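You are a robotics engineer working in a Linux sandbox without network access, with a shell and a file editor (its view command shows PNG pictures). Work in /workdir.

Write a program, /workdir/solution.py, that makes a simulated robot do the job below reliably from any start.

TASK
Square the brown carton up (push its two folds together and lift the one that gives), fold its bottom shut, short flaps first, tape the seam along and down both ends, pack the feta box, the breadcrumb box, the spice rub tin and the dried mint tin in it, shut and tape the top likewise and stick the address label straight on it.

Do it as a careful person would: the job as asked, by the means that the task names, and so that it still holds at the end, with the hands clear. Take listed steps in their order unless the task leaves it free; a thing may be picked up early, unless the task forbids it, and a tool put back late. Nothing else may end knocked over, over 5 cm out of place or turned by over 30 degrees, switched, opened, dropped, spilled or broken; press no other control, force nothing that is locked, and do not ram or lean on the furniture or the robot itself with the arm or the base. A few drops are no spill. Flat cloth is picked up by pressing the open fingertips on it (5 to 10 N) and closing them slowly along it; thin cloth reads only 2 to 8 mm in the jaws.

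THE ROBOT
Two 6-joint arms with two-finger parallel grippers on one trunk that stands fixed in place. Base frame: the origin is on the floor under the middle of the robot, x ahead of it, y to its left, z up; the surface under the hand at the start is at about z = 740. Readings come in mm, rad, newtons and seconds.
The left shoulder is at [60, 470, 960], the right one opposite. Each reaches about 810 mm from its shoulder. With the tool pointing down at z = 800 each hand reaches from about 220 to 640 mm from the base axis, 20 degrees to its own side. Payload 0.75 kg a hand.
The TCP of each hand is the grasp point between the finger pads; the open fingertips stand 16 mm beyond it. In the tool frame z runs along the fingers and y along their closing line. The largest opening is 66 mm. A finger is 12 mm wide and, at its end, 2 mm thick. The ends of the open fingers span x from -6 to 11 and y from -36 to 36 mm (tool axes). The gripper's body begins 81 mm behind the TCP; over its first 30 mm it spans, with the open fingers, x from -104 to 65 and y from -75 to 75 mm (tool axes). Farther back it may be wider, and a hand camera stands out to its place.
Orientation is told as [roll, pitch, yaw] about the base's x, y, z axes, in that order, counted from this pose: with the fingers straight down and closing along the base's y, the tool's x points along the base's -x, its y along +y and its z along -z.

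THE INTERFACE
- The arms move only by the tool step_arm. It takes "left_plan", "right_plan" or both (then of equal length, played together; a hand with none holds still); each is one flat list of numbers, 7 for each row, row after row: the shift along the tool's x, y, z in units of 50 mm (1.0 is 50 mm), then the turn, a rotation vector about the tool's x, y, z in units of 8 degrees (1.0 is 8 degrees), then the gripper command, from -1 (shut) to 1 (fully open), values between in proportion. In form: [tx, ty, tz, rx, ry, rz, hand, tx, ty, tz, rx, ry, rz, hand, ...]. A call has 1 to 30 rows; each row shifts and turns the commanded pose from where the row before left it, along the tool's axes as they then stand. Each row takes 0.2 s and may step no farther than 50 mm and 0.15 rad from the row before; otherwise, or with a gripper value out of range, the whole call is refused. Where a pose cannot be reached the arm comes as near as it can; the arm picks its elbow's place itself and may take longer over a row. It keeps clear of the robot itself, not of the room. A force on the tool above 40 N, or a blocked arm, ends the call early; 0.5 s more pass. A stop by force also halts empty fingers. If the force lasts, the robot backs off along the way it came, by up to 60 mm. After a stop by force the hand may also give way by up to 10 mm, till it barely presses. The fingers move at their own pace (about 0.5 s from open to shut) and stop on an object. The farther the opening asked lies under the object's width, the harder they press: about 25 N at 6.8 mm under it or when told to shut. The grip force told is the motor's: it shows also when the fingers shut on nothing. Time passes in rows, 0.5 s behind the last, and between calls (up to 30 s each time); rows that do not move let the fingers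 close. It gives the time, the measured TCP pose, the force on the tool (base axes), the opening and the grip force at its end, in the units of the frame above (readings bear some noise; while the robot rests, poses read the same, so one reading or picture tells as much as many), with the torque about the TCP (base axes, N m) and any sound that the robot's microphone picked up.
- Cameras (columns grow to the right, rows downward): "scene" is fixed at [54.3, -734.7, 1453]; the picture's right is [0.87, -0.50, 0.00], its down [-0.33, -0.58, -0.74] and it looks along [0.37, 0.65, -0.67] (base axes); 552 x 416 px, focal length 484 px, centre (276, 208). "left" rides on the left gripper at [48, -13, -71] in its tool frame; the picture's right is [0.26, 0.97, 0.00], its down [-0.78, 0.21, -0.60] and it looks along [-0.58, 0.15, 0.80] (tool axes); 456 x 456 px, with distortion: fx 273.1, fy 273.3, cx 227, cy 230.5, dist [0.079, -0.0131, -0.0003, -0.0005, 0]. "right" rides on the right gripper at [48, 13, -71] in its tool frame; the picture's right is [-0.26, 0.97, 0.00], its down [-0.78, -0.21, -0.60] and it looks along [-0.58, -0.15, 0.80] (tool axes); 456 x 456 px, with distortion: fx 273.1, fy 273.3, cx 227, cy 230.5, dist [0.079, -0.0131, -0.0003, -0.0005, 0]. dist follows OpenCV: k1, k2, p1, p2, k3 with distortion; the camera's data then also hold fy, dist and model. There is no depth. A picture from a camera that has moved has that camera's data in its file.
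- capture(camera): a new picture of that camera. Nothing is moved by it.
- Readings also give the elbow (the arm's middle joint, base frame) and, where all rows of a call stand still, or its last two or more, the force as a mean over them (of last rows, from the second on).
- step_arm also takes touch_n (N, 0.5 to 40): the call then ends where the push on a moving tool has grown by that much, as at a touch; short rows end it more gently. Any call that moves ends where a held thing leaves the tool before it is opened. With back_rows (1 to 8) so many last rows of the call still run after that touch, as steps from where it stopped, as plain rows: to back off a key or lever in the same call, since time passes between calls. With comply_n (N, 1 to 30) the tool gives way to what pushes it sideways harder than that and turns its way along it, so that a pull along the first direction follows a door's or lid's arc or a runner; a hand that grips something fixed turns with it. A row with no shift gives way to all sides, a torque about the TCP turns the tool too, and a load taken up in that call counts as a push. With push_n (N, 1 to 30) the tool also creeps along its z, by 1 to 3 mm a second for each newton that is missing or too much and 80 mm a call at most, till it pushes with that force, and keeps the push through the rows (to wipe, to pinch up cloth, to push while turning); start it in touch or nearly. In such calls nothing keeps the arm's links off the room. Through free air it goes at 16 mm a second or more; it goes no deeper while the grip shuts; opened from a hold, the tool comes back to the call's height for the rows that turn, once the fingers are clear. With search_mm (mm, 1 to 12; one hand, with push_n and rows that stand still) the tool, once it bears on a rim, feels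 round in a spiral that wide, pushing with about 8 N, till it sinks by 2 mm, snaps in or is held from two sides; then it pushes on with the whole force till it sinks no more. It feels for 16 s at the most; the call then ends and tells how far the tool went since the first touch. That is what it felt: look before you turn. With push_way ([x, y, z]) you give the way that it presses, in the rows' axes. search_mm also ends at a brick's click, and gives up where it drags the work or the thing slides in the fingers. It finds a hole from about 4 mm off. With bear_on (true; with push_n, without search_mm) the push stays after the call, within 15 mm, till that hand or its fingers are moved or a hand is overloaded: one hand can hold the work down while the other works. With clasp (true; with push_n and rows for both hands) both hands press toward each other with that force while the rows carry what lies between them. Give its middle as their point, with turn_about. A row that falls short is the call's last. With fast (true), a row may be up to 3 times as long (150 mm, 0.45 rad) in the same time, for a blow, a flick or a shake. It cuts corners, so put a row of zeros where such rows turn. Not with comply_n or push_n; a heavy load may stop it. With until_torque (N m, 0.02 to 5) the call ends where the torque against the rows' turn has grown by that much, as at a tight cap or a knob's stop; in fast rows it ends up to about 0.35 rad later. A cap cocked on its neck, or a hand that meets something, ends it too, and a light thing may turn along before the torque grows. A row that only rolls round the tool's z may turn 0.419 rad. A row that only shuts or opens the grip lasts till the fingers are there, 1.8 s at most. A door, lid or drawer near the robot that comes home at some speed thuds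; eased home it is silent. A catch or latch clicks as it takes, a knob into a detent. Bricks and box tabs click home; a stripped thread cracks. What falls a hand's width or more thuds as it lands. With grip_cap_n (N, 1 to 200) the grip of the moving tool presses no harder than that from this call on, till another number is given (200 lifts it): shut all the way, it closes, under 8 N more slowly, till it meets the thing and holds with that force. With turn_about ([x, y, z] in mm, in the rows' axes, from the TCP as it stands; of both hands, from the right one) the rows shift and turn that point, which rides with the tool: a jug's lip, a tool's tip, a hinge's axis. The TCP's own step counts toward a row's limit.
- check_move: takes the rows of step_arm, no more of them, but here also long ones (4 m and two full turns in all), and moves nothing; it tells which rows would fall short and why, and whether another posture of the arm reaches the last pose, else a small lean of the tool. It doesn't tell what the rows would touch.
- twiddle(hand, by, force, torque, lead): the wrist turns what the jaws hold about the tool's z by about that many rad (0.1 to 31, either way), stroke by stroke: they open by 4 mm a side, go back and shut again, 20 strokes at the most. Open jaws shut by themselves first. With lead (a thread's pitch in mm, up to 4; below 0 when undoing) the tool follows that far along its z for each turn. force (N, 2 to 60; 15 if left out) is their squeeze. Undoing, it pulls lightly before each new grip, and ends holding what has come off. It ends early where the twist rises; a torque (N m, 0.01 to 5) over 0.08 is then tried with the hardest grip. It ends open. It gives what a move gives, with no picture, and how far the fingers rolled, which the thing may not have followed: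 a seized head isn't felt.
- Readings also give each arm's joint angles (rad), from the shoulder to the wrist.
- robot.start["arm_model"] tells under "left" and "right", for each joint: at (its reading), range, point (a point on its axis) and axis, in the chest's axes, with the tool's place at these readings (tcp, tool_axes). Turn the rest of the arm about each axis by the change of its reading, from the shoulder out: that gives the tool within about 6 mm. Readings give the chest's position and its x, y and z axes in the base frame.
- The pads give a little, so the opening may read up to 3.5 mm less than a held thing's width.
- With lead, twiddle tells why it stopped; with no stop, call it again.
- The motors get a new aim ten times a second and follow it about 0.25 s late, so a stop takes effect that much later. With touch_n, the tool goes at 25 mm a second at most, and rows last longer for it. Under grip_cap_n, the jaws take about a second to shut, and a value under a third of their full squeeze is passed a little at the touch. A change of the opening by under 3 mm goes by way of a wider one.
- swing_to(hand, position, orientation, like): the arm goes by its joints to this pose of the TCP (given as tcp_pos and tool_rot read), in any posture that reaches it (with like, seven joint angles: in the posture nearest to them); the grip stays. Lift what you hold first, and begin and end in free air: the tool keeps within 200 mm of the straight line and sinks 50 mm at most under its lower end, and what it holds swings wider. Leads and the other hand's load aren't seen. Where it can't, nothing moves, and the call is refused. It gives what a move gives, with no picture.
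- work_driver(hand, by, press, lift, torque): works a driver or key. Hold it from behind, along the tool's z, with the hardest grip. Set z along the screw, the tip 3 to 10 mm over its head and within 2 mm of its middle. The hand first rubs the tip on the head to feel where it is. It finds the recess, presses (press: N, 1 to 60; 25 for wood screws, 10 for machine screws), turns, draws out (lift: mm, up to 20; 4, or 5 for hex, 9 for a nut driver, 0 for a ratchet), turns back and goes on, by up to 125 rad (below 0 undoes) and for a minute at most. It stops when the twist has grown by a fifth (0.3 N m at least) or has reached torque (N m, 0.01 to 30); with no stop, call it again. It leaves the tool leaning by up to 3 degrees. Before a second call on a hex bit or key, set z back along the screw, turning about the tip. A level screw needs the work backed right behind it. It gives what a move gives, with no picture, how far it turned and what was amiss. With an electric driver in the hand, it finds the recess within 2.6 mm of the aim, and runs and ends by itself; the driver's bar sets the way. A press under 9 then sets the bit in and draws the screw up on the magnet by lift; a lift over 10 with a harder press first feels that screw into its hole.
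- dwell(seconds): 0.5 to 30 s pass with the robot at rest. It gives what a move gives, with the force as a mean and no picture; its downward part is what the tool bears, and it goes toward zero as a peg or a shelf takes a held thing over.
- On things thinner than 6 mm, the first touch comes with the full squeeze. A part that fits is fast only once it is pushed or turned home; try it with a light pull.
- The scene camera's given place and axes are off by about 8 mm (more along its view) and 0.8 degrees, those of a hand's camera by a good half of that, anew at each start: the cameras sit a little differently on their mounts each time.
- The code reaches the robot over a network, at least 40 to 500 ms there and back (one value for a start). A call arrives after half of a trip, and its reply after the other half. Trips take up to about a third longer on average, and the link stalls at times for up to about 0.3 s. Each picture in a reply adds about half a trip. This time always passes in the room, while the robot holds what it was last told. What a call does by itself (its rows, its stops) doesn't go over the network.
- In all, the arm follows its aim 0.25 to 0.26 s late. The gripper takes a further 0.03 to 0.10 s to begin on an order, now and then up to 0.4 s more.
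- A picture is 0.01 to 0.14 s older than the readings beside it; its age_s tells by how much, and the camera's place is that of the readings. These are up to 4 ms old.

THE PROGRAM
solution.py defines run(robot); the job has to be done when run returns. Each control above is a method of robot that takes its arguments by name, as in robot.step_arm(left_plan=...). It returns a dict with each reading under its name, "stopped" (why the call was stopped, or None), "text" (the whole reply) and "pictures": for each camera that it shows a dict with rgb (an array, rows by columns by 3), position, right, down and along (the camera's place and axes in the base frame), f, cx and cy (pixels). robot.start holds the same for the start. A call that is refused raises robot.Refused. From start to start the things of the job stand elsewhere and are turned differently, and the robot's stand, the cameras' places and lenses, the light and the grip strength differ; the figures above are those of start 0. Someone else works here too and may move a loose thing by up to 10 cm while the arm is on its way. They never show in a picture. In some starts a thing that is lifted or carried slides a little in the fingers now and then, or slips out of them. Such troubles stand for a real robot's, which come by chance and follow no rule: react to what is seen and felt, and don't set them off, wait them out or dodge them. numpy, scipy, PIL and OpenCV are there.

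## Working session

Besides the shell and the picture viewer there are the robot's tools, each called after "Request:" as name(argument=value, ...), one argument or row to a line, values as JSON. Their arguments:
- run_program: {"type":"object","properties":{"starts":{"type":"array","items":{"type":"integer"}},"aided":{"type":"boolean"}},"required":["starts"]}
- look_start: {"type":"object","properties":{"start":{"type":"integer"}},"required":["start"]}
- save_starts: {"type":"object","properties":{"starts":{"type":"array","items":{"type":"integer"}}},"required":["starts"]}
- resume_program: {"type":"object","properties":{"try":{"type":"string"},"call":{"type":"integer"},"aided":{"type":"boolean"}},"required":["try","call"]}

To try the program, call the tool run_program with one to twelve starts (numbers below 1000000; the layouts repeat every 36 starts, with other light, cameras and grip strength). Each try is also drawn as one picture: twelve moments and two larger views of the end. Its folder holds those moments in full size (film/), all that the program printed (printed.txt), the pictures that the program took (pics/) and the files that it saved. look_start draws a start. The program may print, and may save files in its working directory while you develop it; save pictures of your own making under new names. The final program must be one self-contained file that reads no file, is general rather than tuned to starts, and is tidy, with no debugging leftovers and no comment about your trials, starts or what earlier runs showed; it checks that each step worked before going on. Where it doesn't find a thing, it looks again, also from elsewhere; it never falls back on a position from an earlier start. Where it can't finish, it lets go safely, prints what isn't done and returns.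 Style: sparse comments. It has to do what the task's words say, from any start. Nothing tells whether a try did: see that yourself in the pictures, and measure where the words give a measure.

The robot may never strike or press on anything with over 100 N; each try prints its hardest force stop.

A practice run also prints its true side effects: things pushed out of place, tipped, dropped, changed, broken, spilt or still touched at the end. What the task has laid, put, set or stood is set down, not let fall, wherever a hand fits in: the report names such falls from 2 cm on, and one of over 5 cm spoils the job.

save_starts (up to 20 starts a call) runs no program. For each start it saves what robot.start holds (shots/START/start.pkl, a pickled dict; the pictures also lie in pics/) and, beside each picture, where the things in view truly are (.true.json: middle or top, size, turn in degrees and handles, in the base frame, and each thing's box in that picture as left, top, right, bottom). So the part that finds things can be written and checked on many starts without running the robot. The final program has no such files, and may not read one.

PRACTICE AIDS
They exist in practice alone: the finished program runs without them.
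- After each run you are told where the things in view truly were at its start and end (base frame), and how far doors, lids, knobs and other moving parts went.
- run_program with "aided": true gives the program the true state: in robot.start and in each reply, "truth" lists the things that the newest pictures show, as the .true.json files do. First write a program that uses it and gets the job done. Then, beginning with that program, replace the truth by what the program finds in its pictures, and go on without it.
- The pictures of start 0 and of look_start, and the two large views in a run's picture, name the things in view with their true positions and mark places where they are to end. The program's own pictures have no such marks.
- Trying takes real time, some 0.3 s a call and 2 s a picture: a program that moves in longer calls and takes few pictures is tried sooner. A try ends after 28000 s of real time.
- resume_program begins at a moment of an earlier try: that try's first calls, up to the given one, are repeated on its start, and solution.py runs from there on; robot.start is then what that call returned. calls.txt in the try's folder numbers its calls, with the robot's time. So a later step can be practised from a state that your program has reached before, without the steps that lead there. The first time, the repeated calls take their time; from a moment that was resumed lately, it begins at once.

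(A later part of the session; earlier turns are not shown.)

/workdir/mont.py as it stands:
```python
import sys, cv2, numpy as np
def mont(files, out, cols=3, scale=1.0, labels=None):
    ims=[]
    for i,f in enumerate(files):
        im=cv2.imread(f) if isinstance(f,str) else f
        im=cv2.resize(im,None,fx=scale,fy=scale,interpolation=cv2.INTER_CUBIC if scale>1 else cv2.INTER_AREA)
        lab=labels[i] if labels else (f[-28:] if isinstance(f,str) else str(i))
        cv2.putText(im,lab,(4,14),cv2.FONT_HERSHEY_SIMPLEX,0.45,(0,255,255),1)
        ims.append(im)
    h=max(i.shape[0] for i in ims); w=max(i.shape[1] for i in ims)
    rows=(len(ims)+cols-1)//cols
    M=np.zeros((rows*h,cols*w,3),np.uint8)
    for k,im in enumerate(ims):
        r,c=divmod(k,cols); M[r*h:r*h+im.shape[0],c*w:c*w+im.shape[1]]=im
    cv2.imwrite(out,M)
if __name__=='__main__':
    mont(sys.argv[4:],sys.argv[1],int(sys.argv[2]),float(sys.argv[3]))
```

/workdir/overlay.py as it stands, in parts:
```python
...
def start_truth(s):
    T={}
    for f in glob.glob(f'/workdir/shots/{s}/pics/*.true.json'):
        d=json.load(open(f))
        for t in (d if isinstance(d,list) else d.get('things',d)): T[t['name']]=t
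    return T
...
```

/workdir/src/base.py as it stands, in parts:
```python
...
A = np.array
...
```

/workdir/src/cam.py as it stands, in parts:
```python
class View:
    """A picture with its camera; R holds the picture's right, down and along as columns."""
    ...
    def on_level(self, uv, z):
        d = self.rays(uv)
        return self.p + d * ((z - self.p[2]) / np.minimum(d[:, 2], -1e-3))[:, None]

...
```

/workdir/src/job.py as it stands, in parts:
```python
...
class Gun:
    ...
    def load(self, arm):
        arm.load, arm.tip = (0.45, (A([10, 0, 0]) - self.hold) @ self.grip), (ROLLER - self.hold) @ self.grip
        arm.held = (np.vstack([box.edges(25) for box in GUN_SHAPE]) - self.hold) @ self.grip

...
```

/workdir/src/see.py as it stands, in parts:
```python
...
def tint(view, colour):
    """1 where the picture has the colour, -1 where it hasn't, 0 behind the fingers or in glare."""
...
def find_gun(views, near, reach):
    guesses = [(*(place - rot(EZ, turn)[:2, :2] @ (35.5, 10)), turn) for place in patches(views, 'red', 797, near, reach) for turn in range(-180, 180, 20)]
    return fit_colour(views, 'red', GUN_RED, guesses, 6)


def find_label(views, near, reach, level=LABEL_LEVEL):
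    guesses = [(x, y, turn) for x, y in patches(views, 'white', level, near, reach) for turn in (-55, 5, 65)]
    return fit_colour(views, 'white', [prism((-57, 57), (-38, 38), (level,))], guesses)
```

```bash
cd /workdir
cut -c1-170 runs/026_start25/printed.txt | head -8; cut -c1-170 runs/027_start25/printed.txt; cat overlay.py | head -20; python3 - <<'E'
from overlay import *
import lib
from lib import find_gun,find_label,View,tint,pickle,np,A
out={}
for s in range(36):
    st=pickle.load(open(f'shots/{s}/start.pkl','rb')); v=View(st['pictures']['scene']); T=start_truth(s)
    g=find_gun([v],A([450,-580]),(200,200)); l=find_label([v],A([590,80]),(130,220))
    w=tint(v,'white')>0; n,lab,stats,_=lib.cv2.connectedComponentsWithStats(w.astype(np.uint8)); foot=None
    for i in range(1,n):
        if stats[i,4]>4000:
            P=v.on_level(np.argwhere(lab==i)[::7,::-1],740); P=P[(P[:,1]<-80)&(P[:,1]>-520)&(P[:,0]>560)]
            if len(P)>100: foot=np.percentile(P[:,0],.5).round()
    out[s]=dict(gun=g,label=l,foot=foot)
    print(s,g[0] is not None and g[0].round(),round(g[1],2),l[0] is not None and l[0].round(),round(l[1],2),foot)
pickle.dump(out,open('layouts_seen.pkl','wb'))
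E
```

```text
34 8 [463.0, -436.0, 768.0] [-1.0, -0.02, 0.0] 8.6 tip-RF [-2. -1.  1.] eL [-3. -0. -3.] eR [1. 0. 3.]
36 50 [462.0, -382.0, 867.0] [-1.0, -0.02, 0.01] 50.2 tip-RF [-2. -1.  0.] eL [-4. -1. -1.] eR [ 1. -2.  0.]
38 shift [403.0, -480.0, 867.0] [-1.0, -0.01, 0.01] 50.3 tip-RF [-2. -0.  1.] eL [-2.  1. -2.] eR [1. 1. 1.]
40 85 [401.0, -391.0, 903.0] [-1.0, -0.01, 0.0] 86.4 tip-RF [-1. -1.  2.] eL [-2. -1. -2.] eR [-0. -0.  1.]
MARK 85 40
41 SOUND thud
42 alone [387.0, -370.0, 816.0] [-1.0, -0.04, 0.0] 26.7 tip-RF [ 14. -21.  90.] eL [-0.  0. -0.] eR [1. 1. 2.]
44 110 [387.0, -370.0, 816.0] [-1.0, -0.04, 0.0] 26.7 tip-RF [11. 45. 74.] eL [-1.  1.  1.] eR [-1. -2. -5.]
[-2.3 -2.8  0.2]
42 press [401.0, -383.0, 903.0] [-1.0, -0.02, 0.0] 89.6 tip-RF [-2. -0.  2.] eL [-4. -1. -2.] eR [-0.  0.  1.]
[-1.7 -2.7  9. ]
44 4 [401.0, -383.0, 904.0] [-1.0, -0.01, 0.0] 88.9 tip-RF [-1. -0.  2.] eL [-0. -1.  3.] eR [0. 0. 1.]
[-1.1 -1.3  5.1]
46 8 [402.0, -383.0, 904.0] [-1.0, -0.01, 0.0] 88.9 tip-RF [-2. -0.  2.] eL [-0. -1.  3.] eR [0. 0. 1.]
[-1.5 -2.2  4.6]
48 14 [402.0, -383.0, 903.0] [-1.0, -0.01, 0.0] 88.9 tip-RF [-2. -0.  3.] eL [ 1. -1.  2.] eR [0. 0. 1.]
[-1.3 -2.3  3.8]
50 alone [402.0, -383.0, 903.0] [-1.0, -0.02, 0.0] 88.9 tip-RF [-2. -0.  3.] eL [-1.  1.  1.] eR [0. 0. 1.]
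52 110 [401.0, -322.0, 893.0] [-1.0, -0.02, 0.0] 111.0 tip-RF [-1. -1.  3.] eL [-1.  2.  1.] eR [ 0. -0.  1.]
54 135 [403.0, -271.0, 856.0] [-1.0, -0.01, 0.0] 135.0 tip-RF [-1. -1.  4.] eL [-2.  3.  1.] eR [ 2. -7.  2.]
55 STOP stopped in row 5 (right hand): the force on the tool passed its limit at 42 N (the readings are from after the stop); the commanded pose is now the measured one
56 160 [412.0, -253.0, 857.0] [-1.0, -0.03, 0.0] 135.0 tip-RF [-1. -2.  4.] eL [-2.  3.  0.] eR [0. 0. 0.]
58 STOP stopped in row 5 (right hand): the force on the tool passed its limit at 44 N (the readings are from after the stop); the commanded pose is now the measured one
59 120 [418.0, -239.0, 856.0] [-1.0, -0.04, 0.0] 135.0 tip-RF [-1. -4.  6.] eL [-2.  3.  0.] eR [0. 0. 0.]
61 96 [422.0, -353.0, 903.0] [-1.0, -0.04, 0.0] 90.1 tip-RF [-20. -10.   9.] eL [-2.  3.  0.] eR [ 2. -2.  7.]
63 off [422.0, -353.0, 903.0] [-1.0, -0.04, 0.0] 90.0 tip-RF [-22. -79.   9.] eL [-2.  3.  0.] eR [-0. -1.  8.]
65  ([418.0, -238.0, 742.0], -88.0, 0) babf=0 batf=0 baw=90 frbf=0 lebf=0 ribf=-0 ritf=-0 riw=90
MARK square 65
from lib import *
import json
def start_truth(s):
    T={}
    for f in glob.glob(f'/workdir/shots/{s}/pics/*.true.json'):
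        d=json.load(open(f))
        for t in (d if isinstance(d,list) else d.get('things',d)): T[t['name']]=t
    return T
if __name__=='__main__':
    im=np.full((620,1200,3),255,np.uint8)
    def px(P): P=A(P); return np.column_stack([420-P[:,1],800-P[:,0]]).astype(np.int32)
    for x in range(200,801,100): cv2.line(im,(0,800-x),(1200,800-x),(225,225,225)); cv2.putText(im,str(x),(2,798-x),0,.4,(0,0,0))
    for y in range(-700,401,100): cv2.line(im,(420-y,0),(420-y,620),(225,225,225)); cv2.putText(im,str(y),(420-y,612),0,.4,(0,0,0))
    for s in range(36):
        T=start_truth(s); row=[s]
        for n,c in (('goods board',(0,160,0)),('label feeder',(0,0,0))):
            if n in T: o=outline(T[n]); cv2.polylines(im,[px(o)],True,c,1,cv2.LINE_AA); row+=[n[0],o[o[:,1].argmin(),:2].round().tolist()]
        if 'red tape gun' in T:
            t=T['red tape gun']; G=A([[-153,-16,0],[-20,-16,0],[0,50,0],[35,63,0],[80,40,0],[153,-47,0],[141,-60,0],[-20,-26,0]])@rot(EZ,t['yaw']).T+t['centre']; cv2.polylines(im,[px(G)],True,(0,0,255),1,cv2.LINE_AA); row+=['gun',t['centre'][:2],t['yaw']]
        if 'brown carton' in T:
0 [ 464. -577.  -24.] 0.68 [606.  35.  65.] 0.55 667.0
1 [ 415. -517.   12.] 0.99 [603. 112.  17.] 0.9 630.0
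2 [ 479. -679.   -1.] 0.88 [621. -44.  -0.] 0.83 724.0
3 [ 498. -511. -147.] 0.57 [601.  73.  -6.] 0.92 654.0
4 [ 540. -477.  138.] 0.35 [604. 195. -19.] 0.91 702.0
5 [ 501. -502.  125.] 0.43 [574. 173.  30.] 0.86 683.0
6 [ 461. -582.   60.] 0.91 [608. 119.  66.] 1.03 662.0
7 [ 452. -431.  -66.] 0.27 [565. 149.   0.] 0.93 657.0
8 [ 453. -544.  -16.] 0.56 False 0.0 585.0
9 [ 492. -614.   44.] 0.87 [577.  10.  -7.] 0.94 684.0
10 [ 466. -470.   18.] 1.0 [571. 171.  -6.] 0.8 680.0
11 False 0.0 False 0.0 647.0
12 [ 474. -490.  -22.] 0.71 [572. 150. -19.] 0.99 687.0
13 [ 485. -568.    4.] 0.48 [645.  98.  -5.] 0.84 701.0
14 [ 451. -491.  -13.] 0.6 False 0.0 667.0
15 [ 497. -557. -151.] 0.56 [573.  52.  -3.] 0.89 629.0
16 [ 463. -478. -122.] 0.57 [569.  85. -17.] 0.94 634.0
17 [ 464. -487.  -65.] 0.26 [628.  82.   4.] 0.96 702.0
18 [ 417. -626.   -4.] 0.74 [576.  27.  27.] 0.55 652.0
19 [ 527. -633. -143.] 0.51 [626. -55.  64.] 0.5 689.0
20 [ 489. -519.  119.] 0.45 [596. 119.  66.] 0.95 644.0
21 [ 506. -504. -122.] 0.48 [599. 113.  -6.] 0.86 685.0
22 [ 513. -553. -153.] 0.46 [570.  73.   4.] 1.01 655.0
23 [ 531. -573.  116.] 0.65 [592.  87.  31.] 0.92 683.0
24 [ 508. -497. -138.] 0.5 [595. 144.  13.] 0.79 664.0
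25 [ 489. -511. -122.] 0.31 [595.  79.  -2.] 0.9 675.0
26 [ 493. -696.  120.] 0.75 [539. -25.  54.] 0.73 657.0
27 [ 449. -490.   13.] 0.65 [571. 141.  -8.] 0.92 666.0
28 [ 490. -482.  -19.] 0.72 [602. 208. -14.] 0.74 714.0
29 [ 469. -594.   -5.] 0.95 [594.   3. -25.] 0.91 691.0
30 [ 487. -480.   -6.] 0.92 [618. 110. -16.] 0.83 731.0
31 [ 541. -562.  117.] 0.58 [574.  28.  -1.] 0.94 701.0
32 [ 276. -491.   51.] 1.26 [587. 193.  64.] 0.47 620.0
33 [ 311. -411.   82.] 0.35 [585. 169.  21.] 0.94 681.0
34 [ 476. -539.  100.] 0.45 [575.  32.   6.] 0.99 682.0
35 [ 433. -676.   -4.] 0.98 [552.  33.   6.] 0.8 629.0
```

```bash
cd /workdir; ls; wc -l src/*.py; cat mk.sh
```

```text
__pycache__
ba.py
calib0.py
calib1.py
calib2.py
calib3.py
chk004.py
chk_col.py
chk_edges.py
chkcal.py
dry.py
exp1.py
exp10.py
exp11.py
exp12.py
exp13.py
exp14.py
exp15.py
exp16.py
exp17.py
exp18.py
exp19.py
exp2.py
exp20.py
exp21.py
exp22.py
exp23.py
exp24.py
exp25.py
exp26.py
exp27.py
exp3.py
exp4.py
exp5.py
exp6.py
exp7.py
exp8.py
exp9.py
feas.py
feas2.py
gunm.py
hdr.py
hull.py
lay.py
layouts_seen.pkl
lg.py
lib.py
mk.sh
mkck.py
mont.py
overlay.py
pickviews.py
pics
plans.py
plot.py
runs
servo1.py
servo2.py
servo3.py
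servo4.py
shots
solution.py
src
start0
v
  114 src/base.py
   51 src/body.py
  159 src/calib.py
   39 src/cam.py
   67 src/dev.py
  538 src/job.py
  321 src/rig.py
  203 src/see.py
 1492 total
#!/bin/bash
cd /workdir; cat $(for f in base cam body rig calib see job; do [ -f src/$f.py ] && echo src/$f.py; done) src/dev.py hdr.py $1 > solution.py; python3 -m py_compile solution.py
```

```bash
cd /workdir; cat src/base.py src/cam.py src/body.py
```

```text
import collections
import contextlib
import functools
import math
import numpy as np
import cv2
from scipy.spatial.transform import Rotation as Rot
from scipy.ndimage import map_coordinates
from scipy.optimize import least_squares

A = np.array
TABLE = 740.0
DOWN = np.diag([-1.0, 1.0, -1.0])
EX, EY, EZ = np.eye(3)
TIP = A([-1.5, 0.0, 15.5])
SIDE = {'left': -1.0, 'right': 1.0}
Q_LO = A([-3.054, -1.815, 0.2, -3.054, -1.832, -3.054])
Q_HI = A([3.054, 1.221, 3.106, 3.054, 2.199, 3.054])
UPPER, BEND, FORE, HAND = math.hypot(300, 60), math.atan2(60, 300), 300.0, 199.8


def unit(v):
    v = np.asarray(v, float)
    return v / (np.linalg.norm(v) + 1e-12)


def rot(axis, deg):
    return cv2.Rodrigues(unit(axis) * math.radians(deg))[0]


def rotvec(R):
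    return Rot.from_matrix(R).as_rotvec()


def from_rotvec(v):
    return cv2.Rodrigues(np.asarray(v, float))[0]


def tool_axes(z, y=None, x=None):
    z = unit(z)
    if y is None:
        y = np.cross(z, x)
    y = unit(np.asarray(y, float) - z * np.dot(y, z))
    return np.column_stack([np.cross(y, z), y, z])


def heading(deg):
    return A([math.cos(math.radians(deg)), math.sin(math.radians(deg)), 0.0])


def bearing(v):
    return math.degrees(math.atan2(v[1], v[0]))


def lean(deg, toward, roll=0.0):
    """Tool axes with the fingers leaning from straight down toward a level direction, the camera below."""
    z = -EZ * math.cos(math.radians(deg)) + toward * math.sin(math.radians(deg))
    return tool_axes(z, y=np.cross(EZ, toward)) @ rot(EZ, roll)


def _ry(a):
    c, s = math.cos(a), math.sin(a)
    return A([[c, 0, s], [0, 1, 0], [-s, 0, c]])


def _rz(a):
    c, s = math.cos(a), math.sin(a)
    return A([[c, -s, 0], [s, c, 0], [0, 0, 1]])


def shoulder(hand):
    return A([60.0, -470.0 * SIDE[hand], 960.0])


def chain(hand, q):
    """TCP, tool axes, joint points and joint axes."""
    s, S = SIDE[hand], shoulder(hand)
    R1 = _rz(s * q[0])
    E = S + R1 @ _ry(q[1] + BEND) @ EZ * UPPER
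    R3 = R1 @ _ry(q[1] + q[2])
    W = E + R3[:, 2] * FORE
    R4 = R3 @ _rz(s * q[3])
    R5 = R4 @ _ry(q[4])
    R = R5 @ _rz(s * q[5])
    axes = A([s * EZ, R1[:, 1], R1[:, 1], s * R3[:, 2], R4[:, 1], s * R5[:, 2]])
    return W + R[:, 2] * HAND, R, A([S, S, E, W, W, W]), axes


def postures(hand, p, R):
    """All joint sets for a pose, whatever the limits."""
    s = SIDE[hand]
    w = p - R[:, 2] * HAND - shoulder(hand)
    d = np.linalg.norm(w)
    c = (d * d - UPPER ** 2 - FORE ** 2) / (2 * UPPER * FORE)
    if abs(c) > 1:
        return []
    e = math.acos(c)
    head = math.atan2(w[1], w[0])
    q1 = math.atan2(math.hypot(w[0], w[1]), w[2]) - math.atan2(FORE * math.sin(e), UPPER + FORE * c) - BEND
    M = (_rz(head) @ _ry(q1 + e + BEND)).T @ R
    b = math.acos(max(-1.0, min(1.0, M[2, 2])))
    return [A([s * head, q1, e + BEND, s * math.atan2(k * M[1, 2], k * M[0, 2]), k * b,
               s * math.atan2(k * M[2, 1], -k * M[2, 0])]) for k in (1, -1)]


def slack(q):
    return float(min((q - Q_LO).min(), (Q_HI - q).min()))


def ik(hand, p, R, near=None):
    qs = [q for q in postures(hand, p, R) if slack(q) > 0]
    if not qs:
        return None
    return qs[0] if near is None else min(qs, key=lambda q: np.abs(q - near).sum())
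class View:
    """A picture with its camera; R holds the picture's right, down and along as columns."""

    def __init__(self, pic):
        self.rgb = np.ascontiguousarray(pic['rgb'])
        self.p = A(pic['position'], float)
        u, _, vt = np.linalg.svd(np.column_stack([pic['right'], pic['down'], pic['along']]))
        self.R = u @ vt
        self.f = A([pic['f'], pic.get('fy', pic['f'])], float)
        self.c = A([pic['cx'], pic['cy']], float)
        self.dist = A(pic.get('dist', np.zeros(5)), float)
        self.h, self.w = self.rgb.shape[:2]

    def project(self, P, p=None, R=None):
        X = (np.asarray(P, float) - (self.p if p is None else p)) @ (self.R if R is None else R)
        z = np.maximum(X[..., 2], 1.0)
        x, y = X[..., 0] / z, X[..., 1] / z
        k1, k2, p1, p2, _ = self.dist
        r2 = np.minimum(x * x + y * y, 3.0)
        k = 1 + k1 * r2 + k2 * r2 * r2
        return np.stack([x * k + 2 * p1 * x * y + p2 * (r2 + 2 * x * x),
                         y * k + p1 * (r2 + 2 * y * y) + 2 * p2 * x * y], -1) * self.f + self.c

    def rays(self, uv):
        n = (np.asarray(uv, float).reshape(-1, 2) - self.c) / self.f
        n = cv2.undistortPoints(n.reshape(-1, 1, 2), np.eye(3), self.dist).reshape(-1, 2)
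        return np.column_stack([n, np.ones(len(n))]) @ self.R.T

    def on_level(self, uv, z):
        d = self.rays(uv)
        return self.p + d * ((z - self.p[2]) / np.minimum(d[:, 2], -1e-3))[:, None]

    def sample(self, image, P):
        """The image's values where the points lie; 0 outside the picture."""
        P = np.asarray(P, float)
        uv = self.project(P.reshape(-1, 3))
        uv[(P.reshape(-1, 3) - self.p) @ self.R[:, 2] < 15] = -9
        values = [map_coordinates(layer, uv.T[::-1], order=1) for layer in np.atleast_3d(image).transpose(2, 0, 1)]
        return np.stack(values, -1).reshape(P.shape[:-1] + image.shape[2:])
class Box:
    def __init__(self, centre, axes, size):
        self.centre, self.axes, self.half = A(centre, float), axes, A(size, float) / 2

    def distance(self, points):
        d = np.abs((points - self.centre) @ self.axes) - self.half
        return np.linalg.norm(np.maximum(d, 0), axis=-1) + np.minimum(d.max(-1), 0)

    def moved(self, p, R):
        return Box(p + R @ self.centre, R @ self.axes, self.half * 2)

    def edges(self, step=14.0):
        lines = [np.linspace(-h, h, 2 + int(2 * h / step)) for h in self.half]
        grid = np.stack(np.meshgrid(*lines), -1).reshape(-1, 3)
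        return self.centre + grid[(np.abs(grid) > self.half - 1e-6).sum(1) >= 2] @ self.axes.T


def span(x, y, z):
    ends = A([x, y, z], float)
    return Box(ends.mean(1), np.eye(3), np.abs(ends[:, 1] - ends[:, 0]))


@functools.lru_cache(None)
def hand_shape(hand, opening):
    """The hand as boxes in the tool's axes, and points on them."""
    s, g = SIDE[hand], opening / 2
    boxes = [span((-24, 24), (-75, 75), (-100, -73)), span((-38, 15), (-22, 22), (-133, -100)),
             span((-110, -62), (-22, 22), (-138, -96)), span((-62, -38), (-10, 10), (-133, -117)),
             span((24, 62), (5 * s, 21 * s), (-92, -65)), span((-36, 36), (-36, 36), (-230, -133))]
    for k in (-1, 1):
        boxes += [span(x, (k * g, k * (g + thick)), z) for x, thick, z in (
            ((-2, 10), 4, (5, 15.5)), ((-6, 13), 9, (-7, 5)), ((-14, 16), 15, (-20, -7)),
            ((-22, 22), 20, (-35, -20)), ((-26, 27), 23, (-73, -35)))]
    return boxes, np.vstack([box.edges() for box in boxes])


def arm_shape(arm, q, grip):
    """Hand and forearm as boxes in the base frame, and points on them."""
    p, R, joints, axes = chain(arm.hand, q)
    boxes, points = hand_shape(arm.hand, round(33 * (grip + 1)))
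    fore = Box((joints[2] + joints[3]) / 2 + arm.stand, tool_axes(axes[3], y=axes[1]), (60, 60, FORE + 40))
    return [box.moved(p + arm.stand, R) for box in boxes] + [fore], np.vstack([p + arm.stand + np.vstack([points, arm.held]) @ R.T, fore.edges(25)])


def clearance(points, boxes):
    least = 200.0
    for box in boxes:
        near = points[np.abs(points - box.centre).max(1) < np.linalg.norm(box.half) + least]
        if len(near):
            least = min(least, float(box.distance(near).min()))
    return least
```

```bash
cd /workdir; cat src/rig.py
```

```text
class Failed(Exception):
    pass


class Stopped(Failed):
    """A move ended early: by force, by a blocked arm, or because the load left the hand."""


# Degrees a joint trails its aim: per N m of weight, for friction, for friction per N m, and per N m of push.
SAG = A([0, 0.193, 0.064, 0.575, 0.047, 0])
DRAG = A([0.15, 0.49, 0.108, 0.066, 0.197, 0.18])
DRAG_LOAD = A([0, 0.082, 0.077, 0.267, 0.2, 0])
YIELD = A([0.36, 0.25, 0.22, 0.58, 0.6, 0])
ROW_TURN = math.radians(8)
SLACK = np.zeros(3)
PARKED = np.radians([15, -8, 92, 0, 96, 15])
Stop = collections.namedtuple('Stop', 'p R grip push', defaults=(None, SLACK))


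def at(point, R, grip=None, push=SLACK, tip=TIP):
    """The stop that has the fingertips at the point, pushing with so many newtons."""
    return Stop(A(point, float) - R @ tip, R, grip, push)


def interpolate(last, groups, speed, turn):
    """Even steps through groups of stops that are reached together."""
    for group in groups:
        group = [b if b.grip is not None else b._replace(grip=a.grip) for a, b in zip(last, (Stop(*g) for g in group))]
        steps = [(b.p - a.p, rotvec(a.R.T @ b.R), b.push - a.push) for a, b in zip(last, group)]
        need = max(max(np.linalg.norm(d) / speed, math.degrees(np.linalg.norm(v)) / turn, np.linalg.norm(f) / 5) for d, v, f in steps)
        n = max(1, math.ceil(need - 1e-3))
        for t in np.arange(1, n + 1) / n:
            yield [Stop(a.p + d * t, a.R @ from_rotvec(v * t), b.grip, a.push + f * t) for a, b, (d, v, f) in zip(last, group, steps)]
        last = group


def told_pose(reply, hand):
    return A(reply[hand + '_tcp_pos'], float), Rot.from_euler('xyz', reply[hand + '_tool_rot']).as_matrix() @ DOWN


class Arm:
    """Joint angles here are true ones: the readings plus the calibrated offsets."""

    def __init__(self, hand, reply):
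        self.hand = hand
        self.offset, self.mount, self.stand = np.zeros(6), np.zeros(6), np.zeros(3)
        self.way, self.trim = np.zeros(6), np.zeros(6)
        self.grip, self.push = 1.0, SLACK
        self.unload()
        self.read(reply)
        self.halt(reply)

    def halt(self, reply):
        self.aim, self.goal, self.push, self.synced = told_pose(reply, self.hand), self.q, SLACK, False

    def unload(self):
        self.load, self.held, self.tip = None, np.zeros((0, 3)), TIP

    def read(self, reply):
        self.reading = np.delete(A(reply[self.hand + '_joint angles'], float), 2)
        self.force = A(reply[self.hand + '_contact_force'], float)
        self.opening = reply[self.hand + '_opening']

    @property
    def q(self):
        return self.reading + self.offset

    def place(self, q):
        p, R = chain(self.hand, q)[:2]
        return p + self.stand, R

    @property
    def pose(self):
        return self.place(self.q)

    @property
    def target(self):
        return self.place(self.goal)

    def solve(self, p, R, near=None):
        near = self.goal if near is None else near
        qs = [q for q in postures(self.hand, p - self.stand, R) if slack(q - self.offset) > 0]
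        return min(qs, key=lambda q: np.abs(q - near).sum()) if qs else None

    def lead(self, q):
        p, R, P, axes = chain(self.hand, q)
        masses = [((P[1] + P[2]) / 2, 0.8, 2), ((P[2] + P[3]) / 2, 0.9, 3), (P[3] + R[:, 2] * 80, 0.9, 6)]
        if self.load is not None:
            masses.append((p + R @ self.load[1], self.load[0], 6))
        g = np.zeros(6)
        for c, m, n in masses:
            r = c - P[:n]
            g[:n] += 0.00981 * m * (r[:, 1] * axes[:n, 0] - r[:, 0] * axes[:n, 1])
        push = np.cross(axes, p + R @ self.tip - P) @ self.push / 1000
        return np.radians(SAG * g + YIELD * push + self.way * (DRAG + DRAG_LOAD * np.abs(g)))

    def row(self, q, grip, push):
        step = q - self.goal
        self.way = np.clip(self.way + step / 0.001, -1, 1)
        self.trim *= np.exp(-np.abs(step).max() / 0.5)
        self.goal, self.grip, self.push = q, grip, push
        p, R = chain(self.hand, q - self.offset + self.lead(q) + self.trim)[:2]
        p0, R0 = self.aim
        shift, turn = R0.T @ (p - p0), rotvec(R0.T @ R)
        k = min(1.0, 49.0 / (np.linalg.norm(shift) + 1e-9), 0.147 / (np.linalg.norm(turn) + 1e-9))
        self.aim = p0 + R0 @ shift * k, R0 @ from_rotvec(turn * k)
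        return [*(shift * k / 50), *(turn * k / ROW_TURN), grip]

    def wait(self, rows=1):
        return [(self.goal, self.grip, self.push)] * rows

    def here(self):
        return Stop(*self.target, self.grip, self.push)

    def line(self, stops, speed=25.0, turn=6.0):
        """Rows (joints, grip, push) through the stops, at mm and degrees a row."""
        return self.rows([stop for stop, in interpolate([self.here()], [[s] for s in stops], speed, turn)])

    def rows(self, stops):
        q, rows = self.goal, []
        for stop in stops:
            q, last = self.solve(stop.p, stop.R, q), q
            if q is None or np.abs(q - last).max() > 0.7:
                raise Failed(f'the {self.hand} arm cannot reach {np.round(stop.p)}')
            rows.append((q, stop.grip, stop.push))
        return rows

    def ease(self, q):
        """Degrees to spare before a joint's stop, a stretched elbow or a straight wrist."""
        return math.degrees(min(slack(q - self.offset), q[2] - 0.4, abs(q[4]) - 0.08))

    def follow(self, stops, start=None):
        """The easiest way through the stops, as its ease and its joint sets."""
        first = Stop(*stops[0])
        path = [first] + [s for s, in interpolate([first], [[s] for s in stops[1:]], 45, 12)]
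        best = -99.0, None
        for q in postures(self.hand, first.p - self.stand, first.R) if start is None else [start]:
            qs = [q]
            for stop in path:
                q = self.solve(stop.p, stop.R, q)
                if q is None or np.abs(q - qs[-1]).max() > 0.9:
                    break
                qs.append(q)
            else:
                ease = min(map(self.ease, qs[1:]))
                if ease > best[0]:
                    best = ease, [(q, stop.grip) for q, stop in zip(qs[1:], path)]
        return best

    def swing(self, stations, speed=36.0, grip=None):
        """Rows that go by the joints through the given postures."""
        q, rows = self.goal, []
        for q1 in stations:
            poses = [chain(self.hand, q + (q1 - q) * t)[:2] for t in np.linspace(0, 1, 7)]
            need = max(max(np.linalg.norm(a[0] - b[0]) / speed, np.linalg.norm(rotvec(a[1].T @ b[1])) / (speed / 290))
                       for a, b in zip(poses, poses[1:]))
            n = max(1, math.ceil(max(6 * need, np.abs(q1 - q).max() / 0.16)))
            rows += [(q + (q1 - q) * t, self.grip if grip is None else grip, SLACK) for t in np.arange(1, n + 1) / n]
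            q = q1
        return rows

    def camera(self, shot):
        """True place and axes of the hand camera for a shot (joint readings, told place, told axes)."""
        reading, place, axes = shot
        p0, R0 = chain(self.hand, reading)[:2]
        p, R = self.place(reading + self.offset)
        return p + R @ (R0.T @ (place - p0) + self.mount[:3]), R @ from_rotvec(self.mount[3:]) @ R0.T @ axes


class Rig:
    def __init__(self, robot):
        self.robot = robot
        self.left, self.right = Arm('left', robot.start), Arm('right', robot.start)
        self.arms = {'left': self.left, 'right': self.right}
        self.reply = robot.start
        self.world, self.heard = {}, []

    def call(self, name, **args):
        reply = getattr(self.robot, name)(**args)
        self.heard += str(reply.get('heard', '')).replace(',', ' ').split()
        if 'left_tcp_pos' in reply:
            self.reply = reply
            for arm in self.arms.values():
                arm.read(reply)
        return reply

    def play(self, plans, rest=0):
        """Runs {arm: rows} together."""
        n = max(len(rows) for rows in plans.values()) + rest
        for start in range(0, n, 30):
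            args = {}
            for arm, rows in plans.items():
                part = [rows[min(i, len(rows) - 1)] for i in range(start, min(start + 30, n))]
                args[arm.hand + '_plan'] = [float(x) for row in part for x in arm.row(*row)]
            stopped = self.call('step_arm', **args)['stopped']
            if stopped:
                for arm in self.arms.values():
                    arm.halt(self.reply)
                raise Stopped(stopped)
            if any(arm.load and arm.opening < 12 for arm in plans):
                raise Stopped('the load has left the hand')

    def swing_to(self, arm, q):
        """A move through free air that also fixes where the robot's aim lies."""
        arm.way, arm.trim, arm.goal, arm.push, arm.synced = np.sign(q - arm.goal), np.zeros(6), q, SLACK, True
        told = q - arm.offset + arm.lead(q)
        arm.aim = p, R = chain(arm.hand, told)[:2]
        self.call('swing_to', hand=arm.hand, position=p.tolist(), like=np.insert(told, 2, 0).tolist(),
                  orientation=Rot.from_matrix(R @ DOWN).as_euler('xyz').tolist())

    def go(self, arm, *points, speed=25.0, turn=6.0, rest=0):
        self.play({arm: arm.line(points, speed, turn)}, rest)

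    def both(self, pairs, speed=25.0, turn=6.0, rest=0):
        """Takes the hands together through pairs of stops (left, right)."""
        left, right = zip(*interpolate([self.left.here(), self.right.here()], pairs, speed, turn))
        self.play({self.left: self.left.rows(left), self.right: self.right.rows(right)}, rest)

    def room(self, arm, way, but=()):
        """Least clearance along a way of (joints, grip) from the table, the things and the other arm."""
        other = self.right if arm is self.left else self.left
        boxes = [box for name, parts in self.world.items() if name not in but for box in parts]
        if 'arm' not in but:
            boxes += arm_shape(other, other.goal, other.grip)[0]
        points = np.vstack([arm_shape(arm, q, arm.grip if grip is None else grip)[1] for q, grip, *_ in way])
        return min(clearance(points, boxes), 1e3 if 'table' in but else points[:, 2].min() - TABLE)

    def rate(self, arm, stops, but, floor=-99.0):
        """The lesser of ease and room along the stops, and the posture to begin in."""
        ease, way = arm.follow(stops)
        return (min(ease, self.room(arm, way, but)), way[0][0]) if way and ease > floor else (-99.0, None)

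    def choose(self, arm, options, but=('carton', 'table', 'arm'), enough=12.0):
        """The first of the {option: stops} with ease and room to spare, else the best; and its first posture."""
        best = -99.0, None, None
        for option, stops in options.items():
            score, q = self.rate(arm, stops, but, best[0])
            if score > best[0]:
                best = score, option, q
            if best[0] >= enough:
                break
        self.chose = best[:2]
        if best[0] < -6:
            raise Failed(f'the {arm.hand} arm finds no room to work')
        return best[1:]

    def routes(self, arm, q):
        """Lists of postures that lead to q, the plainest first."""
        def raised(q, by):
            p, R = arm.place(q)
            inward = unit((shoulder(arm.hand) - p) * [1, 1, 0])
            ups = (arm.solve(p + EZ * by + inward * k, R, q) for k in (0, 40, 90))
            return [up for up in ups if by and up is not None and np.abs(up - q).max() < 1.2][:1]

        for a, b, parked in ((0, 0, 0), (0, 90, 0), (90, 0, 0), (90, 90, 0), (180, 180, 0), (0, 0, 1), (120, 120, 1)):
            yield raised(arm.goal, a) + [PARKED] * parked + raised(q, b) + [q]
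        dice = np.random.default_rng(0)
        for k in range(70):
            via = arm.goal + (q - arm.goal) * dice.random(6) + dice.normal([0, -0.35, 0, 0, 0, 0], [0.1, 0.2, 0.25, 0.2, 0.3, 0.2])
            yield raised(arm.goal, 60 * (k % 3)) + [np.clip(via, Q_LO + 0.15, Q_HI - 0.15)] + raised(q, 70 * (k % 2)) + [q]

    def travel(self, arm, q, grip=None, speed=36.0, but=(), rest=0):
        """Goes to a posture by the joints, over whatever is in the way."""
        grip = arm.grip if grip is None else grip
        if np.abs(q - arm.goal).max() < 1e-4 and grip == arm.grip:
            return
        need = min(25.0, self.room(arm, [(arm.goal, arm.grip), (q, grip)], but) - 3)
        best = -1e3, None
        for route in self.routes(arm, q):
            rows = arm.swing(route, speed, grip)
            best = max(best, (self.room(arm, rows[::2], but), rows), key=lambda pair: pair[0])
            if best[0] >= need:
                break
        if best[0] < min(need, 0) - 5:
            raise Failed(f'the {arm.hand} arm finds no free way')
        self.play({arm: best[1]}, rest)
        if not arm.synced or np.abs(arm.q - q).max() > 0.3:
            self.swing_to(arm, q)

    def settle(self, *arms, tolerance=1.2):
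        """Trims the aim until the free hands stand where they should."""
        for _ in range(3):
            off = [a for a in arms if np.linalg.norm(a.pose[0] - a.target[0]) > tolerance]
            if not off:
                return
            for arm in off:
                miss = arm.goal - arm.q
                back = (miss * arm.way < 0) & (np.abs(miss) > 0.0015)
                arm.trim += np.where(back, 0.3, 1.0) * miss
                arm.way = np.where(back, np.sign(miss), arm.way)
            self.play({arm: arm.wait() for arm in off})

    def fingers(self, arm, opening, rest=1):
        self.play({arm: [(arm.goal, grip_for(opening), arm.push)]}, rest)

    def look(self, arm):
        view = View(self.call('capture', camera=arm.hand)['pictures'][arm.hand])
        view.arm, view.shot = arm, (arm.reading, view.p, view.R)
        view.p, view.R = arm.camera(view.shot)
        return view


def grip_for(opening):
    return float(np.clip(opening / 33.0 - 1, -1, 1))


def camera_frame(hand):
    s = SIDE[hand]
    right = unit([-0.26 * s, 0.97, 0])
    along = A([-0.58, -0.15 * s, 0.80])
    along = unit(along - right * (along @ right))
    return A([48.0, 13.0 * s, -71.0]), np.column_stack([right, np.cross(along, right), along])


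def gaze(hand, eye, target, ahead):
    """Tool pose with the camera at eye, looking at target, the picture's bottom toward ahead."""
    place, axes = camera_frame(hand)
    along = unit(A(target, float) - A(eye, float))
    right = unit(np.cross(A(ahead, float), along))
    R = np.column_stack([right, np.cross(along, right), along]) @ axes.T
    return A(eye, float) - R @ place, R
```

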